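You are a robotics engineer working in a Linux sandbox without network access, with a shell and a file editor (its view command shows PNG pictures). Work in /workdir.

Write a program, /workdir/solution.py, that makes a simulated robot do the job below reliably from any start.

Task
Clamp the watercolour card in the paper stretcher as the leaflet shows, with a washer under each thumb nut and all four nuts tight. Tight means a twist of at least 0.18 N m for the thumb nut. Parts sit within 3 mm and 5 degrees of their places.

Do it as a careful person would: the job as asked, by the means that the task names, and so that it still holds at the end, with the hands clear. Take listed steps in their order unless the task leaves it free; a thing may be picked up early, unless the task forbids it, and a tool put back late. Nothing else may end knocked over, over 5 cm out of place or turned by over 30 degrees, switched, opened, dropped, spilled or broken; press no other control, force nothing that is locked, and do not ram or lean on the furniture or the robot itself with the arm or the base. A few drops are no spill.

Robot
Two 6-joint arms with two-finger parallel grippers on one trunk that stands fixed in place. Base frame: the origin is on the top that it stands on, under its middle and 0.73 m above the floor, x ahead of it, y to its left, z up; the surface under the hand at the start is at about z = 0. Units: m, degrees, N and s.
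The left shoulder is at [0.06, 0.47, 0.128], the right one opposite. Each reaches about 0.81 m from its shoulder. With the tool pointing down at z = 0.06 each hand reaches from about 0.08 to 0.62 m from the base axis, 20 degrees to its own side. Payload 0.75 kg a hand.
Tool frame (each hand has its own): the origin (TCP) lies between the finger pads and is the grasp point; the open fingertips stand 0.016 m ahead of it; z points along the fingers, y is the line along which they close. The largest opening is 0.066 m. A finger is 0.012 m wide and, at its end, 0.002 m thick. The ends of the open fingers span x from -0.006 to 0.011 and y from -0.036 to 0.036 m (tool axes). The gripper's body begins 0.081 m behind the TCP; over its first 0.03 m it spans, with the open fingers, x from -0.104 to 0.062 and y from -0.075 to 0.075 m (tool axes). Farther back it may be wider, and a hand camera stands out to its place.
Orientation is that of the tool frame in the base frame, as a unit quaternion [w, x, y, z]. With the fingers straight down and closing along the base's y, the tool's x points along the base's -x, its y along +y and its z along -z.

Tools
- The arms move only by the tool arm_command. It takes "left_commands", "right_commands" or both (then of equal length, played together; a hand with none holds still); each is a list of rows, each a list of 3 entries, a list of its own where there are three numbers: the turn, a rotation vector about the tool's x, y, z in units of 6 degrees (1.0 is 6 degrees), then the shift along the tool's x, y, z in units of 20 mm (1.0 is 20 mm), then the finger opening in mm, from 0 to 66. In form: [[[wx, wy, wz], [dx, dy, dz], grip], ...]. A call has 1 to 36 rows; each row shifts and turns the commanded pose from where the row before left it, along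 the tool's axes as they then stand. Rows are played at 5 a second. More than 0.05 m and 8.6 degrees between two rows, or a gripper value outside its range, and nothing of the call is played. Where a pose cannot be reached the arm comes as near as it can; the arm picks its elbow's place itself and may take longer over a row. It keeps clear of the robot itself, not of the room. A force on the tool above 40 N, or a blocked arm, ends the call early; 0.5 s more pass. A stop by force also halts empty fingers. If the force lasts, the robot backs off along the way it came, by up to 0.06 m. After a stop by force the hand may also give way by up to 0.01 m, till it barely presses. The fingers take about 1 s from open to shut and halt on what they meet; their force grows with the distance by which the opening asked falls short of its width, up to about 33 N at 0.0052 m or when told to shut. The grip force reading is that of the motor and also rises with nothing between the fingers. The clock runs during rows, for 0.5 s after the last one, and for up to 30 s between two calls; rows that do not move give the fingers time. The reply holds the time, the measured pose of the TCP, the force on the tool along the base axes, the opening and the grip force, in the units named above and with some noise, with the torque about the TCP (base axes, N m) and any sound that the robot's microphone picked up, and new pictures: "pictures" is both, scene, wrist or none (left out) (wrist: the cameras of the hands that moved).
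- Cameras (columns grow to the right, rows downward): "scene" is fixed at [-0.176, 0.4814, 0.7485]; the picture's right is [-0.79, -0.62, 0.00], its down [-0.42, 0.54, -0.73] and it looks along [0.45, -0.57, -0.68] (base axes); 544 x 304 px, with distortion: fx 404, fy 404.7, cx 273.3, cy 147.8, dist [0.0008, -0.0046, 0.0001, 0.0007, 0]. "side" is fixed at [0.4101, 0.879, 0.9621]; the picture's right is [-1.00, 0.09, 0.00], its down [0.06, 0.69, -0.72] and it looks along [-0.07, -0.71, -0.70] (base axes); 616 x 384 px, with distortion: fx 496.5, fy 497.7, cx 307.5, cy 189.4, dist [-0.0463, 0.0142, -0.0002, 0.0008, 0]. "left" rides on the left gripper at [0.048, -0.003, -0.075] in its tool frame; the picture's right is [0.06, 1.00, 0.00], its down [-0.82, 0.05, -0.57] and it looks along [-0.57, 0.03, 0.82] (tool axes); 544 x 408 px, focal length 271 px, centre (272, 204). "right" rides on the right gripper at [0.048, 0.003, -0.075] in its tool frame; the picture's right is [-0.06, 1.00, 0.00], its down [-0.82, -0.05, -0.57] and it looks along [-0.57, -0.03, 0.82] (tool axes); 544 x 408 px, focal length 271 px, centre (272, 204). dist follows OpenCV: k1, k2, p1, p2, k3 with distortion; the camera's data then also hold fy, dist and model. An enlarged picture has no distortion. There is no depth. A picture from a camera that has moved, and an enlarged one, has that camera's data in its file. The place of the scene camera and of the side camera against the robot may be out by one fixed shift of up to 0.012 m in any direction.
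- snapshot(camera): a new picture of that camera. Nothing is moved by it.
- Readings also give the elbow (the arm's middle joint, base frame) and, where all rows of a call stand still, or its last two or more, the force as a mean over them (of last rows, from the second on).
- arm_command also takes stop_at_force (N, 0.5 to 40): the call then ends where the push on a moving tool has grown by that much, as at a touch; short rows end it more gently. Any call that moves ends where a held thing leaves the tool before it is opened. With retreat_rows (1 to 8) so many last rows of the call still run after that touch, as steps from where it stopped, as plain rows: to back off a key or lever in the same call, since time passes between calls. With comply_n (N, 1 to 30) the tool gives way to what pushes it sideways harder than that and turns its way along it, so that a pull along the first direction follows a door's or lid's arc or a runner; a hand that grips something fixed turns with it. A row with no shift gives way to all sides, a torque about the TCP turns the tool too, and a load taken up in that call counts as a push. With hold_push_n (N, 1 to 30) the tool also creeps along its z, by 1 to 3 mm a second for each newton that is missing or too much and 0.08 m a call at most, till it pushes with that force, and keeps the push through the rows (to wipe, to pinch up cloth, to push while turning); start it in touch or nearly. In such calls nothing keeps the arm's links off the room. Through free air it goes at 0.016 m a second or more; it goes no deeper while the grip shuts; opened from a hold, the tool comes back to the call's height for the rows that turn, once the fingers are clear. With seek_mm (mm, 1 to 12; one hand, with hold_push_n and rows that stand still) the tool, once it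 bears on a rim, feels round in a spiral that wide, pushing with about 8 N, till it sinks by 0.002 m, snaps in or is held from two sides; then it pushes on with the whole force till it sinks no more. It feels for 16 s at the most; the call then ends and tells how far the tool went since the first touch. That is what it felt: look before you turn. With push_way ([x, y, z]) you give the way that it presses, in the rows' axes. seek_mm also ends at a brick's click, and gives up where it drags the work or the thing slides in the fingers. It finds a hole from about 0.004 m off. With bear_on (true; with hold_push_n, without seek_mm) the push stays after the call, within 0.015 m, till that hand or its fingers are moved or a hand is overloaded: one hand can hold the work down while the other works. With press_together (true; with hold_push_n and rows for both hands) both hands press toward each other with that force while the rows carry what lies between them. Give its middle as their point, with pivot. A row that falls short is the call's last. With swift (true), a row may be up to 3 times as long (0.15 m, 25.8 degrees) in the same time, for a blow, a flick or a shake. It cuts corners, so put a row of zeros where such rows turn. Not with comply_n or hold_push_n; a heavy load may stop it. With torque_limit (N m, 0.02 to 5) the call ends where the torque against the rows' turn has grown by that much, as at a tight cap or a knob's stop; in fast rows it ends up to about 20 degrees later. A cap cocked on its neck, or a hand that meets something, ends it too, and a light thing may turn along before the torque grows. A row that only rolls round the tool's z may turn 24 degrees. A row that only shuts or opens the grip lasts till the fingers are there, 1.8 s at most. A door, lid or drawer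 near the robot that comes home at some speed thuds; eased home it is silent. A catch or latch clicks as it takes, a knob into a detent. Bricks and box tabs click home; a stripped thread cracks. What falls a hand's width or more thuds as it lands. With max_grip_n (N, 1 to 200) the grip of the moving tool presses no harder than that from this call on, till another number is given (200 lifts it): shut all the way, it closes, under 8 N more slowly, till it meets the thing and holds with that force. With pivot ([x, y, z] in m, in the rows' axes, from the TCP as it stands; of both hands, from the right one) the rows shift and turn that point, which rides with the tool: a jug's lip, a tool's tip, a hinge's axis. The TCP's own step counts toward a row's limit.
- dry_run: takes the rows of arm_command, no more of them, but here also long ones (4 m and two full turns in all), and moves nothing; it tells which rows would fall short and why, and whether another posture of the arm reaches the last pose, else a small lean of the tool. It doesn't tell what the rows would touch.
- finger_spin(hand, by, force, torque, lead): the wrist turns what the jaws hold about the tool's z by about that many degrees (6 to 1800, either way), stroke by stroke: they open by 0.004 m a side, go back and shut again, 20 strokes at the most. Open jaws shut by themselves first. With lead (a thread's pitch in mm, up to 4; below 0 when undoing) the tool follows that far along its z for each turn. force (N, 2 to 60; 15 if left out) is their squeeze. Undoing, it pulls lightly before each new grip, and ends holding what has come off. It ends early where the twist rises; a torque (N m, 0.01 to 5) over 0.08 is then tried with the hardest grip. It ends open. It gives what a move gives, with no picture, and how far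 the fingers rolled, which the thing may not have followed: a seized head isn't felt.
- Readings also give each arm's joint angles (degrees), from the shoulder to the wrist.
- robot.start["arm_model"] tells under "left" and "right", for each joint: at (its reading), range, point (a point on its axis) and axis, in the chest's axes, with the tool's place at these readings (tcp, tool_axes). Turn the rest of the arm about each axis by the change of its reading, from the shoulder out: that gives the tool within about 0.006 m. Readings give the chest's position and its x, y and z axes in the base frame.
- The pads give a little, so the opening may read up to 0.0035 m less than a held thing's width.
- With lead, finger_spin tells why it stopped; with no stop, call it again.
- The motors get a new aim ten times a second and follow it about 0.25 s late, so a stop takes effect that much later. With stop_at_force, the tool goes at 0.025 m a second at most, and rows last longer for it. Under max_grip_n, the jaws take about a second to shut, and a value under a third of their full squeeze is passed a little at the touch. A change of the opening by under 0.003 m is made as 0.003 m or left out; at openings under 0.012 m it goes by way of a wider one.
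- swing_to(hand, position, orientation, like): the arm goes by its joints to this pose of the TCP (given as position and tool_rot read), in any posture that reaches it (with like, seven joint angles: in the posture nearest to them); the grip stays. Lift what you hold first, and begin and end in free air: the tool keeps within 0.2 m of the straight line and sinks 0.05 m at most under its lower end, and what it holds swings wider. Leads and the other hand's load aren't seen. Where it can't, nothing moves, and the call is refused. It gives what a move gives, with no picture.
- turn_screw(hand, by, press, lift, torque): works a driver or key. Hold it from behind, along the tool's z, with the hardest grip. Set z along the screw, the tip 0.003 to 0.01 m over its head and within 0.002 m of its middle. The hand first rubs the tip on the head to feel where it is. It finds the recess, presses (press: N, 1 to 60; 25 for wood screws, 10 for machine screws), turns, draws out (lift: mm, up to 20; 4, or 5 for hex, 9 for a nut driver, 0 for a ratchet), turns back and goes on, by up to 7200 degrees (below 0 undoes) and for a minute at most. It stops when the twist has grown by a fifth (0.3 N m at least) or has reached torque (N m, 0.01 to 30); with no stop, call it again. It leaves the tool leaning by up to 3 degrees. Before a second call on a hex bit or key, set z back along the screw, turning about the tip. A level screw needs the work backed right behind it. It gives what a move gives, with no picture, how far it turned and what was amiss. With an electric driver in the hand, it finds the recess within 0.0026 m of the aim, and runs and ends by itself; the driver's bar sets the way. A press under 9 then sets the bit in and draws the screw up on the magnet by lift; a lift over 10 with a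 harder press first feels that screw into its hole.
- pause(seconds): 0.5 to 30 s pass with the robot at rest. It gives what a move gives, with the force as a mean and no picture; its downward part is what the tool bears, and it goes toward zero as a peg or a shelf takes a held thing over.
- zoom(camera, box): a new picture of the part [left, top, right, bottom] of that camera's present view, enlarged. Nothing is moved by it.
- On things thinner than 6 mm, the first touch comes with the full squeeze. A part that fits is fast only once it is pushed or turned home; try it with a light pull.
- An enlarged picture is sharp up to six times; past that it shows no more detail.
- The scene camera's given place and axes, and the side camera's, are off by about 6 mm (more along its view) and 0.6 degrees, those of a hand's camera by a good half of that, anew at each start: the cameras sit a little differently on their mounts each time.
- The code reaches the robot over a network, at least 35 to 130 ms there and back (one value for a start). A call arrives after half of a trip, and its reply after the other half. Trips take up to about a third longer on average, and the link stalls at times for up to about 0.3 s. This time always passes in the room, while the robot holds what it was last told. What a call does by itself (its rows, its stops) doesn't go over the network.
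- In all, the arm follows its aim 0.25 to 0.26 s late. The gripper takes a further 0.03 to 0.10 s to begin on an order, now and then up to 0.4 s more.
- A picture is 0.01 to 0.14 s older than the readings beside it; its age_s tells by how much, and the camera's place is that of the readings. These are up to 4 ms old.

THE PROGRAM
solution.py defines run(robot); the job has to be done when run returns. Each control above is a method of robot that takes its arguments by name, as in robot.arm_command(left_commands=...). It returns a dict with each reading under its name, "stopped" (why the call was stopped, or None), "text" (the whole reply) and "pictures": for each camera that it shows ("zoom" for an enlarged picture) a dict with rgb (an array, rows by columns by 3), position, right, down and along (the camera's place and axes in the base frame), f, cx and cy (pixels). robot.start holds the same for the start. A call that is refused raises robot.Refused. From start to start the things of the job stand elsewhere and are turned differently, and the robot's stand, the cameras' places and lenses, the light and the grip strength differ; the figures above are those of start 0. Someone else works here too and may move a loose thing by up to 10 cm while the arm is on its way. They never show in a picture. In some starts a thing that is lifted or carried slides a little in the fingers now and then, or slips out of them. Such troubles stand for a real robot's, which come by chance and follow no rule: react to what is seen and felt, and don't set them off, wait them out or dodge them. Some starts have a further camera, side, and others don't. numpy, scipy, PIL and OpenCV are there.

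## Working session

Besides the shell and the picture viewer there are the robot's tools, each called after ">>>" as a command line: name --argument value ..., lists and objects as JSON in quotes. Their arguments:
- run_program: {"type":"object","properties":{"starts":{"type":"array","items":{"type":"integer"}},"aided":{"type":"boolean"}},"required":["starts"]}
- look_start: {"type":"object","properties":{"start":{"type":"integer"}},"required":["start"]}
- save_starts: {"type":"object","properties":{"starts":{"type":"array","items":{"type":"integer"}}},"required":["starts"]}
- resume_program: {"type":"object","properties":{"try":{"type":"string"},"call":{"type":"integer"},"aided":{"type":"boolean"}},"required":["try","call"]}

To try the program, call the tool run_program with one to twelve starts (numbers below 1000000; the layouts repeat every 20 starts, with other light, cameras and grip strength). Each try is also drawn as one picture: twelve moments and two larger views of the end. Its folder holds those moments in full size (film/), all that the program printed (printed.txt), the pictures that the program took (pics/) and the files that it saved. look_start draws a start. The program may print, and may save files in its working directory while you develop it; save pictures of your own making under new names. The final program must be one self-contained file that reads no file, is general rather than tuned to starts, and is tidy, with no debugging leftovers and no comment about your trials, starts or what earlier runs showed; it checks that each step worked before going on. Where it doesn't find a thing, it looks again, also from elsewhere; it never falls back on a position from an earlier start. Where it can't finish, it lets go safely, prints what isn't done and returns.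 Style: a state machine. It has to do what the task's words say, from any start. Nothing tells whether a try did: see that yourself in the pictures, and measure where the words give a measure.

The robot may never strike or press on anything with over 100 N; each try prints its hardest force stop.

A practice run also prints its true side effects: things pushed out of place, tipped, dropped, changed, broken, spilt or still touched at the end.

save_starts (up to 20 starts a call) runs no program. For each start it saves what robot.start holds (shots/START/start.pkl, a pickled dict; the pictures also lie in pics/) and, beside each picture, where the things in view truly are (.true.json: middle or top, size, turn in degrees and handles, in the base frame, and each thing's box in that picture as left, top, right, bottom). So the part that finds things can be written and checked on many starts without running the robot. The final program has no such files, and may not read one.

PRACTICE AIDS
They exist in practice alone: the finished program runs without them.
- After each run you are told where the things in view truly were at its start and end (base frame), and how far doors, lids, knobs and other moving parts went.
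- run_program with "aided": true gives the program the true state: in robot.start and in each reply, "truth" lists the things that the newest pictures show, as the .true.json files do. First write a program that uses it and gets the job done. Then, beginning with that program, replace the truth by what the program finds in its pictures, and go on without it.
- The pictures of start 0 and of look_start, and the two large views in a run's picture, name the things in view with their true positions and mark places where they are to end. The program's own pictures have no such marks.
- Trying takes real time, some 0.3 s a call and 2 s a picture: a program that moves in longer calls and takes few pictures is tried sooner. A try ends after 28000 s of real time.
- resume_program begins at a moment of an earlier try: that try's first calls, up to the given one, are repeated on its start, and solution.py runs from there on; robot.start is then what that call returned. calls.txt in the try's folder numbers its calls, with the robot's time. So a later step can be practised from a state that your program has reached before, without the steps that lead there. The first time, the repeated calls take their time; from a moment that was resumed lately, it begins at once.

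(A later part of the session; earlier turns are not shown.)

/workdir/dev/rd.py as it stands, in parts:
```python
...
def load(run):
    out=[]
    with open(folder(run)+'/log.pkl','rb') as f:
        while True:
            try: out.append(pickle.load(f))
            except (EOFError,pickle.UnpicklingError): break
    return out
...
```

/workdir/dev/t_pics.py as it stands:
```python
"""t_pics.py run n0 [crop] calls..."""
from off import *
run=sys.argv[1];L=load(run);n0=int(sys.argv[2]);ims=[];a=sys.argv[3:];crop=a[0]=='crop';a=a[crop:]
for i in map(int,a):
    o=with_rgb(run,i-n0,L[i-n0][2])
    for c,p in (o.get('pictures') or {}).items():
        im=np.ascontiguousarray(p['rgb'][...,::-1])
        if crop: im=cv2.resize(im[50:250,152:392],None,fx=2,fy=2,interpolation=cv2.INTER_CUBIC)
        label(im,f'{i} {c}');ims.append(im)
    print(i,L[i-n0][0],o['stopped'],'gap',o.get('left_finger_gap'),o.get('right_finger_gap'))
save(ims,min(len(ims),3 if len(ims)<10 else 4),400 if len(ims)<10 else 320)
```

```bash
cd /workdir/dev && python3 t_pics.py 026_start31 0 307 308 309 310 311 312 313 && grep -n -E "inspect washer" ../runs/02[56]_*/out.txt | cut -c1-120
```

```text
307 arm_command None gap 0.0316 0.066
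308 arm_command None gap 0.0657 0.066
309 arm_command None gap 0.0657 0.066
310 arm_command None gap 0.0657 0.066
311 arm_command None gap 0.0657 0.066
312 arm_command None gap 0.0657 0.066
313 arm_command None gap 0.0657 0.066
../runs/025_start0/out.txt:256:   inspect washer [305.65 132.68  20.72] tilt 17 0.71 [0.58 0.87]
../runs/025_start0/out.txt:283:   inspect washer [305.1  189.23  21.71] tilt 1 0.70 [0.84 0.85]
../runs/025_start0/out.txt:328:   inspect washer [304.88 246.57  21.78] tilt 2 0.76 [0.84 0.89]
../runs/025_start0/out.txt:343:   inspect washer [226.83  17.07  13.31] tilt 2 0.85 [0.9 0.9]
../runs/025_start0/out.txt:349:   inspect washer [304.68 303.48  21.8 ] tilt 2 0.67 [0.82 0.84]
../runs/025_start0/out.txt:350:   inspect washer [304.63 303.19  22.11] tilt 1 0.74 [0.84 0.81]
../runs/025_start0/out.txt:365:   inspect washer [227.38 -22.01  14.75] tilt 1 0.95 [0.95 0.95]
../runs/025_start0/out.txt:406:   inspect washer [226.75  17.24  13.53] tilt 5 0.71 [0.85 0.87]
../runs/025_start13/out.txt:350:   inspect washer [314.77 137.91  21.11] tilt 1 0.85 [0.86 0.89]
../runs/025_start13/out.txt:377:   inspect washer [315.04 194.84  21.28] tilt 1 0.88 [0.9  0.87]
../runs/025_start13/out.txt:404:   inspect washer [315.12 251.99  21.69] tilt 1 0.85 [0.83 0.85]
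../runs/025_start13/out.txt:419:   inspect washer [239.67 -15.16  15.42] tilt 2 0.91 [0.92 0.9 ]
../runs/025_start13/out.txt:446:   inspect washer [315.31 308.98  21.19] tilt 1 0.84 [0.89 0.82]
../runs/025_start13/out.txt:461:   inspect washer [240.41   3.82  13.26] tilt 0 0.90 [0.9  0.93]
../runs/025_start13/out.txt:467:   inspect washer [240.22   3.92  13.29] tilt 1 0.95 [0.95 0.96]
../runs/025_start13/out.txt:473:   inspect washer [240.76   3.73  14.06] tilt 1 0.89 [0.86 0.94]
../runs/025_start13/out.txt:482:   inspect washer [240.61   3.55   9.47] tilt 2 0.17 [0.18 0.16]
../runs/025_start13/out.txt:483:   inspect washer [249.37  32.75  13.41] tilt 1 0.86 [0.76 0.95]
../runs/025_start15/out.txt:588:   inspect washer [297.37 147.46  21.79] tilt 3 0.80 [0.89 0.89]
../runs/025_start15/out.txt:615:   inspect washer [297.28 204.46  21.42] tilt 0 0.84 [0.88 0.86]
../runs/025_start15/out.txt:684:   inspect washer [297.57 261.59  21.7 ] tilt 2 0.87 [0.89 0.87]
../runs/025_start15/out.txt:717:   inspect washer [297.63 318.82  22.33] tilt 0 0.87 [0.9  0.89]
../runs/025_start15/out.txt:732:   inspect washer [221.21  33.24  13.99] tilt 1 0.94 [0.94 0.95]
../runs/025_start15/out.txt:759:   inspect washer [403.6  134.01  13.94] tilt 2 0.89 [0.96 0.89]
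../runs/025_start15/out.txt:774:   inspect washer [223.77 -69.31  14.81] tilt 2 0.95 [0.95 0.95]
../runs/025_start9/out.txt:614:   inspect washer [291.75  87.88  23.25] tilt 1 0.88 [0.89 0.86]
../runs/025_start9/out.txt:641:   inspect washer [292.   144.76  23.26] tilt 1 0.85 [0.86 0.87]
../runs/025_start9/out.txt:686:   inspect washer [292.43 201.67  23.24] tilt 2 0.83 [0.84 0.87]
../runs/025_start9/out.txt:701:   inspect washer [277.77  54.29  15.65] tilt 4 0.84 [0.91 0.8 ]
../runs/025_start9/out.txt:728:   inspect washer [293.18 258.42  22.32] tilt 1 0.85 [0.86 0.84]
../runs/025_start9/out.txt:743:   inspect washer [276.87  53.39  15.82] tilt 3 0.84 [0.91 0.8 ]
../runs/026_start21/out.txt:260:   inspect washer [294.79  99.05  21.92] tilt 4 0.76 [0.92 0.91]
../runs/026_start21/out.txt:291:   inspect washer [294.88 155.97  21.99] tilt 2 0.85 [0.94 0.94]
../runs/026_start21/out.txt:328:   inspect washer [295.21 213.17  21.95] tilt 1 0.88 [0.94 0.91]
../runs/026_start21/out.txt:343:   inspect washer [247.9   66.84  13.96] tilt 3 0.85 [0.92 0.98]
../runs/026_start21/out.txt:374:   inspect washer [295.72 269.96  22.15] tilt 1 0.70 [0.94 0.88]
../runs/026_start21/out.txt:389:   inspect washer [274.31  64.05  25.83] tilt 1 0.55 [0.12 0.64]
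../runs/026_start21/out.txt:390:   inspect washer [280.37  66.03  13.76] tilt 5 0.80 [0.94 0.95]
../runs/026_start24/out.txt:240:   inspect washer [286.29  32.09  22.29] tilt 5 0.69 [0.77 0.75]
../runs/026_start24/out.txt:277:   inspect washer [285.37  89.14  22.73] tilt 4 0.75 [0.84 0.82]
../runs/026_start24/out.txt:326:   inspect washer [285.43 146.2   22.45] tilt 6 0.67 [0.83 0.81]
../runs/026_start24/out.txt:327:   inspect washer [285.49 146.15  22.69] tilt 5 0.64 [0.61 0.87]
../runs/026_start24/out.txt:328:   inspect washer [285.12 146.16  22.73] tilt 3 0.73 [0.86 0.87]
../runs/026_start24/out.txt:343:   inspect washer [303.31  -2.32  14.36] tilt 1 0.86 [0.94 0.9 ]
../runs/026_start24/out.txt:374:   inspect washer [284.88 203.25  22.77] tilt 4 0.68 [0.82 0.77]
../runs/026_start24/out.txt:389:   inspect washer [302.73  -4.54  14.36] tilt 1 0.76 [0.94 0.78]
../runs/026_start24/out.txt:405:   inspect washer [305.05   5.49  15.07] tilt 1 0.85 [0.97 0.92]
../runs/026_start25/out.txt:250:   inspect washer [313.23  91.18  22.39] tilt 1 0.85 [0.89 0.88]
../runs/026_start25/out.txt:281:   inspect washer [313.15 148.05  22.19] tilt 1 0.86 [0.88 0.88]
../runs/026_start25/out.txt:353:   inspect washer [313.52 205.04  21.89] tilt 1 0.89 [0.92 0.9 ]
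../runs/026_start25/out.txt:368:   inspect washer [268.81  56.36  13.98] tilt 1 0.89 [0.92 0.87]
../runs/026_start25/out.txt:399:   inspect washer [313.25 262.31  21.95] tilt 2 0.81 [0.89 0.83]
../runs/026_start25/out.txt:414:   inspect washer [267.36  55.49  14.21] tilt 1 0.91 [0.93 0.9 ]
../runs/026_start29/out.txt:262:   inspect washer [288.04  97.04  23.48] tilt 1 0.87 [0.86 0.91]
../runs/026_start29/out.txt:293:   inspect washer [288.08 154.13  23.59] tilt 2 0.85 [0.9  0.91]
../runs/026_start29/out.txt:324:   inspect washer [288.48 211.18  23.28] tilt 2 0.87 [0.92 0.9 ]
../runs/026_start29/out.txt:339:   inspect washer [243.35  65.14  14.96] tilt 1 0.93 [0.96 0.94]
../runs/026_start29/out.txt:370:   inspect washer [288.21 268.47  23.48] tilt 1 0.90 [0.9  0.89]
../runs/026_start29/out.txt:385:   inspect washer [242.96  62.63  15.59] tilt 3 0.82 [0.96 0.82]
../runs/026_start29/out.txt:394:   inspect washer [248.32  53.46  16.43] tilt 0 0.01 [0.   0.02]
../runs/026_start29/out.txt:395:   inspect washer [262.95 113.84  15.56] tilt 2 0.84 [0.98 0.96]
../runs/026_start31/out.txt:280:   inspect washer [304.99  71.76  23.49] tilt 2 0.65 [0.87 0.63]
../runs/026_start31/out.txt:281:   inspect washer [304.76  72.21  22.89] tilt 2 0.79 [0.87 0.85]
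../runs/026_start31/out.txt:312:   inspect washer [304.19 128.57  22.75] tilt 8 0.66 [0.83 0.63]
../runs/026_start31/out.txt:313:   inspect washer [304.73 129.13  22.66] tilt 3 0.61 [0.4  0.88]
../runs/026_start31/out.txt:314:   inspect washer [304.92 128.47  21.9 ] tilt 9 0.62 [0.84 0.45]
../runs/026_start36/out.txt:239:   inspect washer [301.53 150.19  22.89] tilt 1 0.87 [0.9 0.9]
../runs/026_start36/out.txt:278:   inspect washer [301.63 207.47  22.67] tilt 0 0.88 [0.89 0.92]
../runs/026_start36/out.txt:309:   inspect washer [302.11 264.35  22.5 ] tilt 0 0.90 [0.87 0.94]
../runs/026_start36/out.txt:324:   inspect washer [225.5   18.46  14.2 ] tilt 0 0.94 [0.97 0.92]
../runs/026_start36/out.txt:355:   inspect washer [302.16 321.33  23.62] tilt 1 0.90 [0.92 0.88]
../runs/026_start36/out.txt:370:   inspect washer [223.58  35.24  14.18] tilt 1 0.95 [0.95 0.97]
../runs/026_start39/out.txt:240:   inspect washer [315.89  75.17  23.67] tilt 3 0.82 [0.92 0.87]
../runs/026_start39/out.txt:271:   inspect washer [315.81 132.24  23.46] tilt 1 0.69 [0.88 0.77]
../runs/026_start39/out.txt:302:   inspect washer [314.64 189.59  23.72] tilt 2 0.80 [0.86 0.87]
../runs/026_start39/out.txt:317:   inspect washer [271.2   42.41  16.07] tilt 3 0.80 [0.93 0.84]
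../runs/026_start39/out.txt:348:   inspect washer [314.84 245.99  21.82] tilt 1 0.90 [0.9  0.92]
../runs/026_start39/out.txt:363:   inspect washer [272.96  39.72  15.92] tilt 8 0.76 [0.92 0.79]
```

View /workdir/dev/m.png

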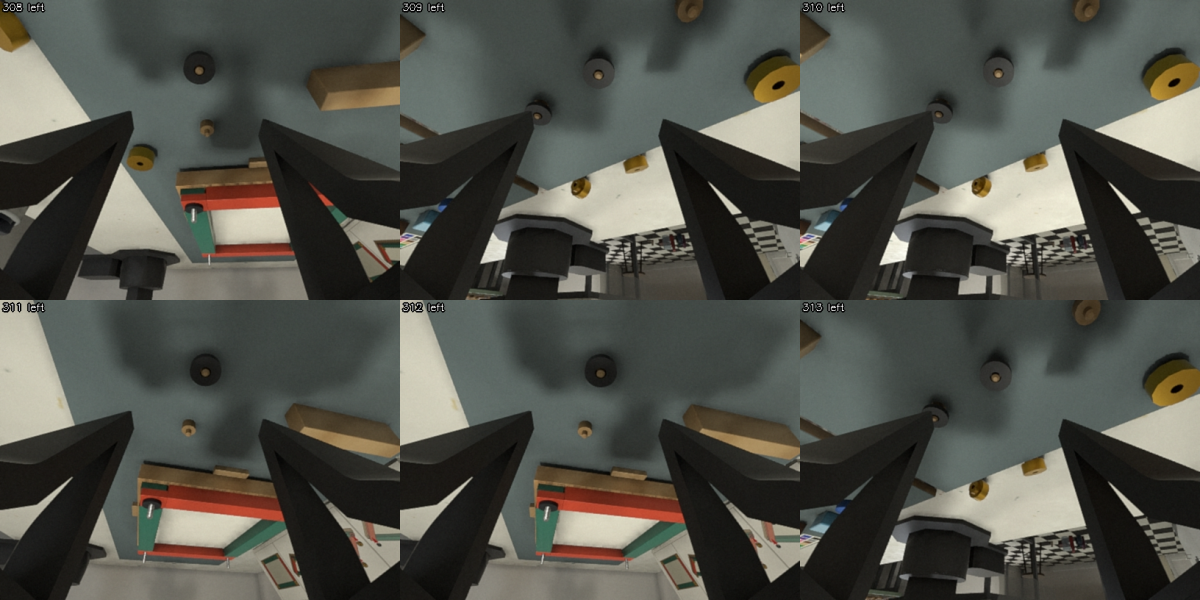

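```bash
cd /workdir/dev && cat t_tint.py t_col.py; python3 -c "
import pickle,numpy as np
np.set_printoptions(precision=2,suppress=True,linewidth=200)
T=pickle.load(open('tints.pkl','rb'))
print(type(T));
for k in (T.items() if isinstance(T,dict) else T): print(k)
"
```

```text
from off import *
import os
out={}
for d in sorted(glob.glob('/workdir/runs/02[56]_start*')):
    run=d.split('/')[-1];n=int(sorted(glob.glob(d+'/ck_*'))[0].split('ck_')[1][:3]);cell=job_at(run,n);L=load(run)[:n+1]
    card=[p for p in cell.parts if p.kind is CARD][0]
    g=lambda a,b,z:np.array([(x,y,z) for x in np.linspace(-a,a,15) for y in np.linspace(-b,b,15)])
    ring=g(.15,.17,-.024);ring=ring[(np.abs(ring[:,0])>.125)|(np.abs(ring[:,1])>.155)]
    S_=dict(wood=apply(cell.base,g(.09,.12,0)),board=apply(cell.base,ring),card=apply(card.place,g(.06,.09,0)))
    T={}
    for i in range(1,n+1):
        a,v=view_at(cell,run,L,i)
        if v is None: continue
        for k,P in S_.items():
            px=v.project(P);ok=v.shows(px)&((P-v.camera[:3,3])@v.camera[:3,2]>0)
            if k=='board': ok&=~cell.base_shape.hides(apply(inverse(cell.base),v.camera[:3,3]),apply(inverse(cell.base),P))
            if ok.sum()>20:
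                c=v.sample(v.image/a.gains.astype(np.float32),px[ok][None])[0]+5
                T.setdefault((a.name,k),[]).append(np.c_[np.log(c[:,::2]/c[:,1:2]),c[:,1]])
    for a in cell.arms:
        s=f'{run:12} {a.name[0]} gain {-np.log(a.gains[::2])}'
        for k in S_:
            if (a.name,k) in T:
                A=np.concatenate(T[a.name,k]);m=np.array([np.median(t,0) for t in T[a.name,k]]);out[run,a.name,k]=A
                s+=f' {k} {np.median(A,0)[:2]} L{np.median(A[:,2]):.0f} rb{np.percentile(A[:,0]-A[:,1],[5,95])}'
        print(s,flush=True)
pickle.dump(out,open('tints.pkl','wb'))
from off import *
run=sys.argv[1];L=load(run);n=int(sys.argv[2]);cell=job_at(run,n);ims=[]
print([a.gains for a in cell.arms])
for i in map(int,sys.argv[4:]):
    if i==0: a=cell.right;v=a.frame
    else: a,v=view_at(cell,run,L,i)
    if v is None: continue
    print(i,a.name,white_gains(np.uint8(v.image/a.gains)))
    im=np.ascontiguousarray(np.clip(v.image,0,255)[...,::-1].astype(np.uint8));label(im,str(i));ims.append(im)
    for c in sys.argv[3].split(','): ims.append(cv2.cvtColor(np.uint8(255*v.likely(c)),cv2.COLOR_GRAY2BGR))
save(ims,2*(1+len(sys.argv[3].split(','))),220)
<class 'dict'>
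(('025_start0', 'left', 'wood'), array([[  0.26,  -0.37, 170.12],
       [  0.26,  -0.37, 169.66],
       [  0.25,  -0.39, 169.42],
       ...,
       [  0.26,  -0.4 , 126.81],
       [  0.25,  -0.35, 121.84],
       [  0.26,  -0.34, 126.78]], shape=(1978, 3), dtype=float32))
(('025_start0', 'left', 'board'), array([[ -0.04,  -0.02,  95.86],
       [ -0.06,  -0.02, 121.31],
       [ -0.06,  -0.02, 124.6 ],
       ...,
       [ -0.05,  -0.03,  75.36],
       [ -0.03,  -0.07,  42.28],
       [ -0.07,  -0.03,  65.83]], shape=(444, 3), dtype=float32))
(('025_start0', 'left', 'card'), array([[  0.01,  -0.06, 258.15],
       [  0.01,  -0.07, 256.52],
       [  0.03,  -0.07, 250.55],
       ...,
       [  0.01,  -0.06, 256.4 ],
       [  0.01,  -0.06, 257.17],
       [  0.02,  -0.06, 255.16]], shape=(497, 3), dtype=float32))
(('025_start0', 'right', 'wood'), array([[  0.15,  -0.28, 156.9 ],
       [  0.15,  -0.27, 159.31],
       [  0.16,  -0.28, 162.78],
       ...,
       [  0.19,  -0.35, 123.48],
       [  0.18,  -0.35, 130.98],
       [  0.17,  -0.32, 134.93]], shape=(1993, 3), dtype=float32))
(('025_start0', 'right', 'board'), array([[ -0.13,  -0.  ,  83.28],
       [ -0.14,  -0.  , 101.99],
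       [ -0.14,   0.02, 106.44],
       ...,
       [ -0.13,   0.  , 116.67],
       [ -0.13,   0.01, 119.12],
       [ -0.13,   0.  , 121.09]], shape=(482, 3), dtype=float32))
(('025_start0', 'right', 'card'), array([[ -0.04,  -0.01, 226.7 ],
       [ -0.03,  -0.01, 226.44],
       [ -0.03,  -0.01, 225.86],
       ...,
       [ -0.03,  -0.02, 244.4 ],
       [ -0.03,  -0.02, 242.64],
       [ -0.03,  -0.02, 239.22]], shape=(757, 3), dtype=float32))
(('025_start1', 'left', 'wood'), array([[  0.27,  -0.41, 144.81],
       [  0.26,  -0.42, 144.72],
       [  0.26,  -0.41, 142.72],
       ...,
       [  0.26,  -0.43, 142.29],
       [  0.26,  -0.39, 125.35],
       [  0.25,  -0.42, 137.41]], shape=(2147, 3), dtype=float32))
(('025_start1', 'left', 'board'), array([[ -0.05,  -0.03,  98.32],
       [ -0.05,  -0.04,  99.14],
       [ -0.05,  -0.05, 102.53],
       ...,
       [ -0.04,  -0.06,  95.31],
       [ -0.04,  -0.05,  94.45],
       [  0.07,  -0.11, 206.67]], shape=(521, 3), dtype=float32))
(('025_start1', 'left', 'card'), array([[  0.07,  -0.11, 222.76],
       [  0.07,  -0.11, 223.46],
       [  0.07,  -0.12, 223.41],
       ...,
       [  0.05,  -0.12, 212.86],
       [  0.06,  -0.12, 211.53],
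       [  0.06,  -0.12, 211.2 ]], shape=(1297, 3), dtype=float32))
(('025_start1', 'right', 'wood'), array([[  0.2 ,  -0.35, 134.67],
       [  0.2 ,  -0.33, 138.99],
       [  0.21,  -0.33, 140.33],
       ...,
       [  0.23,  -0.38, 125.26],
       [  0.22,  -0.39, 126.73],
       [  0.24,  -0.39, 127.92]], shape=(2005, 3), dtype=float32))
(('025_start1', 'right', 'board'), array([[-0.09, -0.02, 71.19],
       [-0.11, -0.04, 70.56],
       [-0.1 , -0.02, 85.43],
       ...,
       [-0.06, -0.01, 85.26],
       [-0.07, -0.01, 88.93],
       [-0.09, -0.02, 90.8 ]], shape=(437, 3), dtype=float32))
(('025_start1', 'right', 'card'), array([[  0.03,  -0.07, 214.08],
       [  0.03,  -0.06, 216.61],
       [  0.03,  -0.07, 213.67],
       ...,
       [  0.01,  -0.09, 206.24],
       [  0.03,  -0.08, 202.89],
       [  0.02,  -0.08, 203.92]], shape=(839, 3), dtype=float32))
(('025_start11', 'left', 'wood'), array([[  0.24,  -0.4 , 164.7 ],
       [  0.23,  -0.42, 166.84],
       [  0.25,  -0.43, 168.58],
       ...,
       [  0.27,  -0.43, 116.05],
       [  0.25,  -0.38, 101.2 ],
       [  0.25,  -0.41, 112.32]], shape=(1991, 3), dtype=float32))
(('025_start11', 'left', 'board'), array([[ -0.08,  -0.01,  95.56],
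       [ -0.07,  -0.03,  96.16],
       [ -0.05,  -0.04, 101.65],
       ...,
       [ -0.08,  -0.  ,  56.47],
       [ -0.11,  -0.04,  69.24],
       [ -0.08,  -0.05,  67.81]], shape=(432, 3), dtype=float32))
(('025_start11', 'left', 'card'), array([[  0.03,  -0.08, 251.49],
       [  0.03,  -0.08, 249.17],
       [  0.04,  -0.09, 246.66],
       ...,
       [  0.01,  -0.05, 224.19],
       [  0.03,  -0.06, 220.28],
       [  0.02,  -0.06, 217.19]], shape=(469, 3), dtype=float32))
(('025_start11', 'right', 'wood'), array([[  0.22,  -0.39, 173.39],
       [  0.22,  -0.38, 178.22],
       [  0.22,  -0.39, 181.12],
       ...,
       [  0.28,  -0.47, 145.45],
       [  0.27,  -0.46, 148.83],
       [  0.26,  -0.45, 150.6 ]], shape=(2055, 3), dtype=float32))
(('025_start11', 'right', 'board'), array([[ -0.07,  -0.06,  81.89],
       [ -0.07,  -0.06,  95.97],
       [ -0.07,  -0.05, 107.17],
       ...,
       [ -0.04,  -0.08,  87.62],
       [ -0.05,  -0.1 ,  85.14],
       [ -0.06,  -0.07,  88.6 ]], shape=(446, 3), dtype=float32))
(('025_start11', 'right', 'card'), array([[  0.03,  -0.09, 252.63],
       [  0.03,  -0.1 , 248.17],
       [  0.03,  -0.09, 248.54],
       ...,
       [  0.01,  -0.08, 216.17],
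       [  0.01,  -0.07, 212.9 ],
       [  0.02,  -0.07, 212.66]], shape=(781, 3), dtype=float32))
(('025_start12', 'left', 'wood'), array([[  0.2 ,  -0.34, 147.23],
       [  0.21,  -0.34, 148.49],
       [  0.2 ,  -0.34, 147.14],
       ...,
       [  0.22,  -0.38, 132.52],
       [  0.22,  -0.38, 133.39],
       [  0.23,  -0.38, 130.68]], shape=(1999, 3), dtype=float32))
(('025_start12', 'left', 'board'), array([[ -0.11,   0.01,  97.39],
       [ -0.11,   0.02, 101.43],
       [ -0.1 ,   0.02, 102.78],
       ...,
       [ -0.1 ,   0.02,  61.96],
       [ -0.1 ,   0.  ,  76.03],
       [ -0.1 ,   0.02,  61.27]], shape=(438, 3), dtype=float32))
(('025_start12', 'left', 'card'), array([[  0.02,  -0.05, 214.35],
       [  0.02,  -0.04, 218.42],
       [  0.02,  -0.04, 218.74],
       ...,
       [  0.01,  -0.04, 222.3 ],
       [  0.02,  -0.05, 220.67],
       [  0.02,  -0.05, 218.38]], shape=(575, 3), dtype=float32))
(('025_start12', 'right', 'wood'), array([[  0.11,  -0.23, 151.79],
       [  0.12,  -0.22, 158.67],
       [  0.12,  -0.23, 168.42],
       ...,
       [  0.13,  -0.23, 156.63],
       [  0.12,  -0.21, 160.71],
       [  0.13,  -0.2 , 161.89]], shape=(2025, 3), dtype=float32))
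(('025_start12', 'right', 'board'), array([[ -0.18,   0.07, 106.66],
       [ -0.18,   0.07, 108.99],
       [ -0.18,   0.07, 109.52],
       ...,
       [ -0.17,   0.07,  99.14],
       [ -0.16,   0.07, 101.32],
       [ -0.17,   0.08, 102.1 ]], shape=(483, 3), dtype=float32))
(('025_start12', 'right', 'card'), array([[ -0.05,   0.02, 225.09],
       [ -0.05,   0.02, 225.1 ],
       [ -0.04,   0.01, 221.82],
       ...,
       [ -0.05,   0.01, 232.43],
       [ -0.04,   0.02, 228.54],
       [ -0.05,   0.01, 227.56]], shape=(536, 3), dtype=float32))
(('025_start13', 'left', 'wood'), array([[  0.15,  -0.29, 142.94],
       [  0.15,  -0.29, 143.27],
       [  0.13,  -0.3 , 144.76],
       ...,
       [  0.14,  -0.28, 142.83],
       [  0.13,  -0.28, 115.64],
       [  0.13,  -0.29, 140.81]], shape=(2146, 3), dtype=float32))
(('025_start13', 'left', 'board'), array([[ -0.17,   0.08, 100.26],
       [ -0.17,   0.08, 100.67],
       [ -0.18,   0.07, 101.23],
       ...,
       [ -0.17,   0.07, 101.5 ],
       [ -0.18,   0.07, 101.25],
       [ -0.04,   0.01, 212.69]], shape=(477, 3), dtype=float32))
(('025_start13', 'left', 'card'), array([[ -0.05,   0.01, 236.81],
       [ -0.04,   0.01, 231.64],
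       [ -0.04,   0.01, 223.99],
       ...,
       [ -0.04,   0.01, 221.51],
       [ -0.04,   0.01, 218.39],
       [ -0.04,   0.01, 219.35]], shape=(1324, 3), dtype=float32))
(('025_start13', 'right', 'wood'), array([[  0.13,  -0.22, 167.47],
       [  0.13,  -0.21, 174.17],
       [  0.14,  -0.21, 175.57],
       ...,
       [  0.17,  -0.29, 169.86],
       [  0.16,  -0.28, 169.47],
       [  0.15,  -0.27, 163.74]], shape=(2569, 3), dtype=float32))
(('025_start13', 'right', 'board'), array([[ -0.16,   0.06,  78.05],
       [ -0.15,   0.08, 109.26],
       [ -0.15,   0.08, 112.11],
       ...,
       [ -0.14,   0.08, 118.43],
       [ -0.15,   0.07, 120.74],
       [ -0.14,   0.07, 120.03]], shape=(655, 3), dtype=float32))
(('025_start13', 'right', 'card'), array([[ -0.02,   0.01, 247.5 ],
       [ -0.02,   0.01, 248.61],
       [ -0.01,   0.02, 247.19],
       ...,
       [ -0.  ,  -0.  , 259.96],
       [  0.  ,   0.  , 259.51],
       [ -0.  ,   0.  , 259.05]], shape=(895, 3), dtype=float32))
(('025_start15', 'left', 'wood'), array([[  0.2 ,  -0.33, 117.93],
       [  0.2 ,  -0.35, 137.89],
       [  0.2 ,  -0.37, 144.52],
       ...,
       [  0.19,  -0.34, 157.62],
       [  0.24,  -0.4 , 129.08],
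       [  0.25,  -0.4 , 127.04]], shape=(2227, 3), dtype=float32))
(('025_start15', 'left', 'board'), array([[ -0.09,   0.03,  94.56],
       [ -0.1 ,   0.01,  98.96],
       [ -0.09,   0.  , 101.52],
       ...,
       [ -0.01,  -0.05, 114.61],
       [  0.26,  -0.86, 107.13],
       [  0.01,  -0.09, 120.27]], shape=(546, 3), dtype=float32))
(('025_start15', 'left', 'card'), array([[  0.02,  -0.04, 231.7 ],
       [  0.01,  -0.03, 228.25],
       [  0.02,  -0.04, 223.12],
       ...,
       [  0.01,  -0.04, 236.89],
       [  0.01,  -0.04, 233.8 ],
       [  0.02,  -0.04, 232.48]], shape=(1180, 3), dtype=float32))
(('025_start15', 'right', 'wood'), array([[  0.19,  -0.3 , 175.89],
       [  0.19,  -0.3 , 174.08],
       [  0.19,  -0.29, 177.2 ],
       ...,
       [  0.21,  -0.42, 142.74],
       [  0.26,  -0.4 , 103.4 ],
       [  0.25,  -0.39, 136.15]], shape=(2166, 3), dtype=float32))
(('025_start15', 'right', 'board'), array([[ -0.1 ,  -0.01, 115.08],
       [ -0.09,  -0.01, 113.3 ],
       [ -0.1 ,  -0.01, 115.83],
       ...,
       [ -0.1 ,  -0.03, 108.41],
       [ -0.11,  -0.02, 105.89],
       [ -0.09,  -0.02, 108.21]], shape=(488, 3), dtype=float32))
(('025_start15', 'right', 'card'), array([[  0.01,  -0.04, 257.49],
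       [  0.  ,  -0.02, 259.54],
       [  0.  ,  -0.04, 257.61],
       ...,
       [  0.  ,  -0.05, 239.98],
       [  0.01,  -0.06, 236.7 ],
       [  0.02,  -0.05, 234.04]], shape=(826, 3), dtype=float32))
(('025_start4', 'left', 'wood'), array([[  0.24,  -0.38, 129.62],
       [  0.23,  -0.42, 131.31],
       [  0.23,  -0.44, 138.34],
       ...,
       [  0.27,  -0.46, 151.86],
       [  0.28,  -0.47, 148.06],
       [  0.26,  -0.48, 153.78]], shape=(2465, 3), dtype=float32))
(('025_start4', 'left', 'board'), array([[ -0.07,  -0.05,  90.11],
       [ -0.05,  -0.05,  87.91],
       [ -0.06,  -0.06,  75.06],
       ...,
       [ -0.03,  -0.06,  90.07],
       [ -0.05,  -0.07, 121.02],
       [  0.02,  -0.1 , 165.36]], shape=(592, 3), dtype=float32))
(('025_start4', 'left', 'card'), array([[  0.05,  -0.1 , 212.72],
       [  0.05,  -0.11, 210.58],
       [  0.05,  -0.12, 206.05],
       ...,
       [  0.01,  -0.09, 256.06],
       [  0.01,  -0.11, 257.94],
       [  0.  ,  -0.1 , 259.73]], shape=(1149, 3), dtype=float32))
(('025_start4', 'right', 'wood'), array([[  0.2 ,  -0.3 , 147.9 ],
       [  0.19,  -0.28, 151.14],
       [  0.19,  -0.28, 150.9 ],
       ...,
       [  0.21,  -0.36, 146.45],
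       [  0.2 ,  -0.36, 138.73],
       [  0.19,  -0.33, 135.68]], shape=(2111, 3), dtype=float32))
(('025_start4', 'right', 'board'), array([[-0.1 ,  0.01, 71.38],
       [-0.09, -0.  , 54.66],
       [-0.25, -0.06, 36.22],
       ...,
       [-0.07,  0.01, 90.37],
       [-0.07,  0.01, 70.59],
       [ 0.25, -0.88, 93.69]], shape=(495, 3), dtype=float32))
(('025_start4', 'right', 'card'), array([[  0.01,  -0.04, 221.57],
       [  0.01,  -0.04, 221.09],
       [  0.01,  -0.04, 218.52],
       ...,
       [  0.01,  -0.04, 230.04],
       [  0.01,  -0.04, 229.66],
       [  0.01,  -0.04, 226.12]], shape=(700, 3), dtype=float32))
(('025_start9', 'left', 'wood'), array([[  0.22,  -0.3 , 164.93],
       [  0.24,  -0.31, 167.  ],
       [  0.23,  -0.3 , 168.55],
       ...,
       [  0.26,  -0.32, 131.75],
       [  0.26,  -0.31, 123.28],
       [  0.25,  -0.3 , 130.31]], shape=(2072, 3), dtype=float32))
(('025_start9', 'left', 'board'), array([[ -0.06,   0.07, 115.42],
       [ -0.07,   0.05, 116.49],
       [ -0.07,   0.07, 118.08],
       ...,
       [ -0.07,   0.05, 100.56],
       [ -0.06,   0.06, 122.87],
       [ -0.07,   0.06, 124.61]], shape=(451, 3), dtype=float32))
(('025_start9', 'left', 'card'), array([[  0.04,  -0.  , 236.72],
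       [  0.05,   0.  , 235.89],
       [  0.05,   0.  , 231.51],
       ...,
       [  0.03,  -0.  , 251.89],
       [  0.04,   0.  , 250.03],
       [  0.04,  -0.  , 249.9 ]], shape=(492, 3), dtype=float32))
(('025_start9', 'right', 'wood'), array([[  0.17,  -0.25, 145.74],
       [  0.18,  -0.24, 148.85],
       [  0.17,  -0.24, 154.49],
       ...,
       [  0.17,  -0.25, 137.79],
       [  0.18,  -0.26, 139.39],
       [  0.18,  -0.26, 141.  ]], shape=(2153, 3), dtype=float32))
(('025_start9', 'right', 'board'), array([[-0.11,  0.05, 84.26],
       [-0.1 ,  0.05, 80.32],
       [-0.12,  0.05, 99.45],
       ...,
       [-0.11,  0.06, 88.38],
       [-0.12,  0.05, 89.05],
       [-0.11,  0.06, 91.98]], shape=(502, 3), dtype=float32))
(('025_start9', 'right', 'card'), array([[ -0.  ,  -0.  , 206.07],
       [  0.  ,   0.  , 207.35],
       [  0.  ,   0.  , 207.62],
       ...,
       [  0.  ,  -0.  , 193.71],
       [ -0.  ,   0.  , 194.91],
       [  0.  ,  -0.  , 192.91]], shape=(744, 3), dtype=float32))
(('026_start21', 'left', 'wood'), array([[  0.21,  -0.35, 147.88],
       [  0.21,  -0.35, 147.09],
       [  0.21,  -0.35, 146.62],
       ...,
       [  0.24,  -0.35, 107.29],
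       [  0.24,  -0.37, 103.86],
       [  0.24,  -0.37,  98.53]], shape=(2033, 3), dtype=float32))
(('026_start21', 'left', 'board'), array([[ -0.1 ,   0.01, 106.34],
       [ -0.11,   0.01, 106.68],
       [ -0.1 ,   0.01, 107.22],
       ...,
       [ -0.1 ,   0.  ,  83.64],
       [ -0.1 ,   0.  ,  85.8 ],
       [ -0.1 ,   0.  ,  86.98]], shape=(453, 3), dtype=float32))
(('026_start21', 'left', 'card'), array([[  0.02,  -0.04, 248.13],
       [  0.02,  -0.04, 252.2 ],
       [  0.02,  -0.04, 253.06],
       ...,
       [  0.02,  -0.04, 248.89],
       [  0.02,  -0.05, 246.68],
       [  0.02,  -0.04, 246.05]], shape=(698, 3), dtype=float32))
(('026_start21', 'right', 'wood'), array([[  0.2 ,  -0.31, 155.36],
       [  0.19,  -0.31, 162.34],
       [  0.21,  -0.31, 161.04],
       ...,
       [  0.21,  -0.33, 146.43],
       [  0.22,  -0.35, 145.62],
       [  0.24,  -0.37, 135.91]], shape=(1996, 3), dtype=float32))
(('026_start21', 'right', 'board'), array([[ -0.08,   0.02,  95.79],
       [ -0.09,   0.01,  85.95],
       [ -0.08,   0.01,  88.7 ],
       ...,
       [ -0.08,   0.  , 104.41],
       [ -0.08,   0.01, 106.26],
       [ -0.08,   0.01, 108.02]], shape=(436, 3), dtype=float32))
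(('026_start21', 'right', 'card'), array([[  0.02,  -0.04, 254.15],
       [  0.01,  -0.04, 257.67],
       [  0.01,  -0.04, 258.35],
       ...,
       [  0.03,  -0.04, 234.32],
       [  0.03,  -0.05, 228.32],
       [  0.03,  -0.05, 224.13]], shape=(753, 3), dtype=float32))
(('026_start24', 'left', 'wood'), array([[  0.18,  -0.29, 166.8 ],
       [  0.19,  -0.31, 171.76],
       [  0.19,  -0.31, 178.33],
       ...,
       [  0.23,  -0.35, 146.62],
       [  0.22,  -0.37, 151.58],
       [  0.21,  -0.35, 156.94]], shape=(2009, 3), dtype=float32))
(('026_start24', 'left', 'board'), array([[ -0.12,   0.05, 118.76],
       [ -0.11,   0.05, 120.16],
       [ -0.11,   0.05, 105.12],
       ...,
       [ -0.11,   0.05, 113.99],
       [ -0.11,   0.04, 116.79],
       [ -0.1 ,   0.06, 114.04]], shape=(457, 3), dtype=float32))
(('026_start24', 'left', 'card'), array([[ -0.  ,   0.  , 259.54],
       [ -0.  ,   0.  , 257.74],
       [  0.  ,  -0.  , 251.86],
       ...,
       [ -0.  ,   0.  , 219.93],
       [ -0.  ,   0.  , 218.99],
       [ -0.  ,  -0.  , 219.21]], shape=(350, 3), dtype=float32))
(('026_start24', 'right', 'wood'), array([[  0.18,  -0.26, 169.07],
       [  0.18,  -0.26, 171.48],
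       [  0.19,  -0.26, 170.4 ],
       ...,
       [  0.19,  -0.31, 178.91],
       [  0.19,  -0.31, 171.16],
       [  0.18,  -0.29, 177.06]], shape=(2118, 3), dtype=float32))
(('026_start24', 'right', 'board'), array([[ -0.1 ,   0.02,  84.4 ],
       [ -0.12,   0.02,  55.18],
       [ -0.29,  -0.03,  41.4 ],
       ...,
       [  0.26,  -1.03, 116.99],
       [ -0.1 ,   0.02, 125.19],
       [ -0.09,   0.02, 127.08]], shape=(507, 3), dtype=float32))
(('026_start24', 'right', 'card'), array([[  0.  ,  -0.02, 246.81],
       [  0.01,  -0.02, 245.36],
       [  0.  ,  -0.02, 246.59],
       ...,
       [  0.01,  -0.02, 247.77],
       [  0.  ,  -0.03, 247.04],
       [  0.  ,  -0.03, 248.56]], shape=(823, 3), dtype=float32))
(('026_start25', 'left', 'wood'), array([[  0.17,  -0.36, 145.21],
       [  0.17,  -0.36, 145.37],
       [  0.17,  -0.36, 146.84],
       ...,
       [  0.2 ,  -0.34, 114.98],
       [  0.19,  -0.33, 106.71],
       [  0.05,  -0.12, 122.71]], shape=(1941, 3), dtype=float32))
(('026_start25', 'left', 'board'), array([[ -0.14,   0.01,  97.73],
       [ -0.13,   0.02,  98.13],
       [ -0.13,   0.02, 101.38],
       ...,
       [ -0.13,   0.01, 100.4 ],
       [ -0.13,   0.  , 103.76],
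       [ -0.13,   0.01, 108.41]], shape=(427, 3), dtype=float32))
(('026_start25', 'left', 'card'), array([[ -0.02,  -0.05, 216.97],
       [ -0.01,  -0.04, 216.52],
       [ -0.01,  -0.05, 214.67],
       ...,
       [ -0.02,  -0.04, 244.48],
       [ -0.01,  -0.04, 241.62],
       [ -0.02,  -0.05, 241.61]], shape=(597, 3), dtype=float32))
(('026_start25', 'right', 'wood'), array([[  0.18,  -0.35, 151.03],
       [  0.19,  -0.35, 154.41],
       [  0.19,  -0.34, 159.1 ],
       ...,
       [  0.18,  -0.35, 161.22],
       [  0.18,  -0.33, 162.55],
       [  0.22,  -0.37, 142.1 ]], shape=(2062, 3), dtype=float32))
(('026_start25', 'right', 'board'), array([[ -0.1 ,  -0.04,  80.75],
       [ -0.09,  -0.04,  77.65],
       [ -0.11,  -0.04, 100.89],
       ...,
       [ -0.1 ,  -0.04,  91.62],
       [ -0.1 ,  -0.05,  92.82],
       [ -0.09,  -0.03,  91.86]], shape=(445, 3), dtype=float32))
(('026_start25', 'right', 'card'), array([[  0.02,  -0.08, 232.23],
       [  0.02,  -0.08, 236.87],
       [  0.02,  -0.08, 232.88],
       ...,
       [  0.  ,  -0.08, 259.68],
       [ -0.  ,  -0.08, 259.57],
       [  0.01,  -0.08, 258.16]], shape=(692, 3), dtype=float32))
(('026_start29', 'left', 'wood'), array([[  0.21,  -0.38, 175.01],
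       [  0.21,  -0.38, 176.  ],
       [  0.22,  -0.37, 173.28],
       ...,
       [  0.25,  -0.43, 128.63],
       [  0.24,  -0.41, 135.3 ],
       [  0.22,  -0.41, 142.63]], shape=(2042, 3), dtype=float32))
(('026_start29', 'left', 'board'), array([[ -0.08,  -0.02, 123.49],
       [ -0.09,  -0.02, 124.48],
       [ -0.09,  -0.02, 125.74],
       ...,
       [ -0.09,  -0.03,  93.88],
       [ -0.09,  -0.03,  93.72],
       [ -0.09,  -0.04,  93.08]], shape=(467, 3), dtype=float32))
(('026_start29', 'left', 'card'), array([[  0.01,  -0.07, 257.54],
       [  0.  ,  -0.06, 259.7 ],
       [  0.01,  -0.06, 257.21],
       ...,
       [  0.02,  -0.06, 255.39],
       [  0.03,  -0.06, 252.09],
       [  0.03,  -0.07, 252.43]], shape=(551, 3), dtype=float32))
(('026_start29', 'right', 'wood'), array([[  0.17,  -0.31, 176.17],
       [  0.18,  -0.31, 183.88],
       [  0.18,  -0.3 , 185.31],
       ...,
       [  0.18,  -0.34, 197.41],
       [  0.18,  -0.34, 193.7 ],
       [  0.19,  -0.33, 191.51]], shape=(2054, 3), dtype=float32))
(('026_start29', 'right', 'board'), array([[ -0.11,  -0.02, 118.79],
       [ -0.11,  -0.02, 119.98],
       [ -0.11,  -0.01, 121.32],
       ...,
       [ -0.1 ,  -0.01, 126.66],
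       [ -0.11,  -0.02, 129.54],
       [ -0.11,  -0.02, 132.  ]], shape=(444, 3), dtype=float32))
(('026_start29', 'right', 'card'), array([[  0.  ,  -0.05, 252.28],
       [  0.  ,  -0.05, 254.81],
       [  0.  ,  -0.05, 254.81],
       ...,
       [  0.  ,  -0.03, 259.96],
       [  0.  ,  -0.04, 259.57],
       [  0.01,  -0.05, 258.46]], shape=(1093, 3), dtype=float32))
(('026_start31', 'left', 'wood'), array([[  0.21,  -0.39, 117.  ],
       [  0.21,  -0.42, 121.36],
       [  0.2 ,  -0.44, 129.88],
       ...,
       [  0.22,  -0.43, 151.22],
       [  0.11,  -0.19, 146.6 ],
       [  0.21,  -0.41, 154.47]], shape=(2047, 3), dtype=float32))
(('026_start31', 'left', 'board'), array([[ -0.1 ,  -0.03,  79.79],
       [ -0.11,  -0.06,  77.37],
       [ -0.11,  -0.05,  80.57],
       ...,
       [ -0.08,  -0.07, 107.01],
       [ -0.1 ,  -0.06, 108.62],
       [  0.02,  -0.1 , 228.45]], shape=(490, 3), dtype=float32))
(('026_start31', 'left', 'card'), array([[  0.02,  -0.1 , 194.68],
       [  0.03,  -0.1 , 191.41],
       [  0.02,  -0.1 , 189.7 ],
       ...,
       [  0.03,  -0.1 , 173.49],
       [  0.03,  -0.11, 178.19],
       [  0.03,  -0.11, 183.9 ]], shape=(974, 3), dtype=float32))
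(('026_start31', 'right', 'wood'), array([[  0.19,  -0.31, 143.83],
       [  0.19,  -0.3 , 146.12],
       [  0.19,  -0.31, 150.49],
       ...,
       [  0.21,  -0.34, 153.85],
       [  0.2 ,  -0.34, 146.46],
       [  0.12,  -0.18, 110.91]], shape=(2375, 3), dtype=float32))
(('026_start31', 'right', 'board'), array([[ -0.08,  -0.  ,  76.34],
       [ -0.08,  -0.01,  85.32],
       [ -0.09,  -0.01,  91.41],
       ...,
       [ -0.09,  -0.01,  91.61],
       [ -0.09,  -0.01, 101.74],
       [ -0.09,  -0.01, 103.51]], shape=(571, 3), dtype=float32))
(('026_start31', 'right', 'card'), array([[  0.03,  -0.06, 219.4 ],
       [  0.03,  -0.06, 220.41],
       [  0.02,  -0.06, 221.52],
       ...,
       [  0.02,  -0.06, 231.28],
       [  0.03,  -0.06, 228.77],
       [  0.03,  -0.06, 227.34]], shape=(699, 3), dtype=float32))
(('026_start32', 'left', 'wood'), array([[  0.21,  -0.39, 139.03],
       [  0.2 ,  -0.38, 137.85],
       [  0.21,  -0.37, 133.14],
       ...,
       [  0.19,  -0.38, 153.73],
       [  0.19,  -0.34, 130.78],
       [  0.18,  -0.33, 151.45]], shape=(1943, 3), dtype=float32))
(('026_start32', 'left', 'board'), array([[ -0.1 ,  -0.03, 103.16],
       [ -0.11,  -0.02, 100.15],
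       [ -0.11,  -0.01,  99.68],
       ...,
       [ -0.13,   0.01,  85.75],
       [ -0.13,   0.  ,  87.77],
       [ -0.12,   0.  ,  88.07]], shape=(448, 3), dtype=float32))
(('026_start32', 'left', 'card'), array([[  0.  ,  -0.08, 205.9 ],
       [  0.01,  -0.07, 207.6 ],
       [  0.01,  -0.08, 208.51],
       ...,
       [  0.01,  -0.07, 233.26],
       [  0.01,  -0.07, 228.09],
       [  0.01,  -0.08, 224.73]], shape=(888, 3), dtype=float32))
(('026_start32', 'right', 'wood'), array([[  0.19,  -0.35, 152.43],
       [  0.18,  -0.34, 153.96],
       [  0.18,  -0.34, 156.42],
       ...,
       [  0.19,  -0.37, 147.64],
       [  0.19,  -0.36, 151.32],
       [  0.2 ,  -0.36, 156.26]], shape=(5664, 3), dtype=float32))
(('026_start32', 'right', 'board'), array([[ -0.1 ,  -0.03, 107.99],
       [ -0.12,  -0.03, 108.53],
       [ -0.1 ,  -0.03, 108.88],
       ...,
       [ -0.11,   0.  ,  94.02],
       [ -0.12,  -0.01,  98.48],
       [ -0.11,  -0.01, 100.82]], shape=(1285, 3), dtype=float32))
(('026_start32', 'right', 'card'), array([[ -0.01,  -0.06, 209.93],
       [  0.  ,  -0.06, 210.11],
       [  0.  ,  -0.07, 207.69],
       ...,
       [  0.  ,  -0.07, 230.54],
       [  0.  ,  -0.07, 228.85],
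       [  0.01,  -0.07, 227.51]], shape=(2226, 3), dtype=float32))
(('026_start36', 'left', 'wood'), array([[  0.23,  -0.39, 132.45],
       [  0.23,  -0.4 , 139.63],
       [  0.23,  -0.4 , 140.9 ],
       ...,
       [  0.21,  -0.38, 151.3 ],
       [  0.22,  -0.37, 145.08],
       [  0.15,  -0.21,  94.42]], shape=(2079, 3), dtype=float32))
(('026_start36', 'left', 'board'), array([[ -0.07,  -0.03,  97.96],
       [ -0.08,  -0.03,  98.92],
       [ -0.07,  -0.02,  96.84],
       ...,
       [ -0.07,  -0.03,  98.95],
       [ -0.08,  -0.03, 101.04],
       [ -0.07,  -0.03, 100.86]], shape=(496, 3), dtype=float32))
(('026_start36', 'left', 'card'), array([[  0.04,  -0.08, 227.16],
       [  0.04,  -0.08, 224.71],
       [  0.04,  -0.08, 217.67],
       ...,
       [  0.04,  -0.08, 219.05],
       [  0.04,  -0.08, 216.91],
       [  0.04,  -0.09, 217.09]], shape=(703, 3), dtype=float32))
(('026_start36', 'right', 'wood'), array([[  0.23,  -0.32, 152.74],
       [  0.24,  -0.33, 156.1 ],
       [  0.23,  -0.32, 157.02],
       ...,
       [  0.26,  -0.36, 115.67],
       [  0.24,  -0.34, 128.7 ],
       [  0.31,  -0.39,  91.56]], shape=(1993, 3), dtype=float32))
(('026_start36', 'right', 'board'), array([[ -0.06,  -0.02, 102.04],
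       [ -0.04,  -0.01, 102.12],
       [ -0.06,  -0.01, 104.5 ],
       ...,
       [ -0.04,  -0.02, 108.1 ],
       [ -0.05,  -0.02, 109.22],
       [ -0.05,  -0.03, 109.92]], shape=(425, 3), dtype=float32))
(('026_start36', 'right', 'card'), array([[  0.06,  -0.07, 227.1 ],
       [  0.06,  -0.06, 228.48],
       [  0.06,  -0.07, 228.9 ],
       ...,
       [  0.07,  -0.07, 213.93],
       [  0.07,  -0.08, 211.71],
       [  0.07,  -0.08, 213.7 ]], shape=(707, 3), dtype=float32))
(('026_start39', 'left', 'wood'), array([[  0.28,  -0.44, 143.41],
       [  0.29,  -0.47, 148.35],
       [  0.29,  -0.48, 151.57],
       ...,
       [  0.28,  -0.45,  97.2 ],
       [  0.27,  -0.44,  93.3 ],
       [  0.28,  -0.4 ,  91.75]], shape=(1896, 3), dtype=float32))
(('026_start39', 'left', 'board'), array([[ -0.01,  -0.13, 108.48],
       [  0.01,  -0.12, 108.04],
       [ -0.01,  -0.12, 110.37],
       ...,
       [ -0.03,  -0.11,  42.02],
       [ -0.05,  -0.09,  69.77],
       [ -0.05,  -0.07,  78.26]], shape=(425, 3), dtype=float32))
(('026_start39', 'left', 'card'), array([[  0.07,  -0.11, 203.59],
       [  0.07,  -0.11, 203.49],
       [  0.07,  -0.11, 202.47],
       ...,
       [  0.05,  -0.12, 211.62],
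       [  0.06,  -0.12, 206.57],
       [  0.05,  -0.12, 208.01]], shape=(538, 3), dtype=float32))
(('026_start39', 'right', 'wood'), array([[  0.23,  -0.38, 171.68],
       [  0.23,  -0.36, 174.48],
       [  0.23,  -0.37, 175.61],
       ...,
       [  0.27,  -0.4 , 111.67],
       [  0.27,  -0.39, 121.68],
       [  0.27,  -0.4 , 122.26]], shape=(2053, 3), dtype=float32))
(('026_start39', 'right', 'board'), array([[ -0.03,  -0.1 , 108.92],
       [ -0.04,  -0.08, 119.78],
       [ -0.03,  -0.09, 121.27],
       ...,
       [ -0.09,  -0.03,  94.03],
       [ -0.09,  -0.04,  95.12],
       [ -0.09,  -0.03,  96.5 ]], shape=(464, 3), dtype=float32))
(('026_start39', 'right', 'card'), array([[  0.03,  -0.08, 211.69],
       [  0.03,  -0.08, 215.35],
       [  0.03,  -0.08, 214.41],
       ...,
       [  0.02,  -0.09, 213.86],
       [  0.02,  -0.09, 210.02],
       [  0.02,  -0.09, 208.77]], shape=(744, 3), dtype=float32))
```

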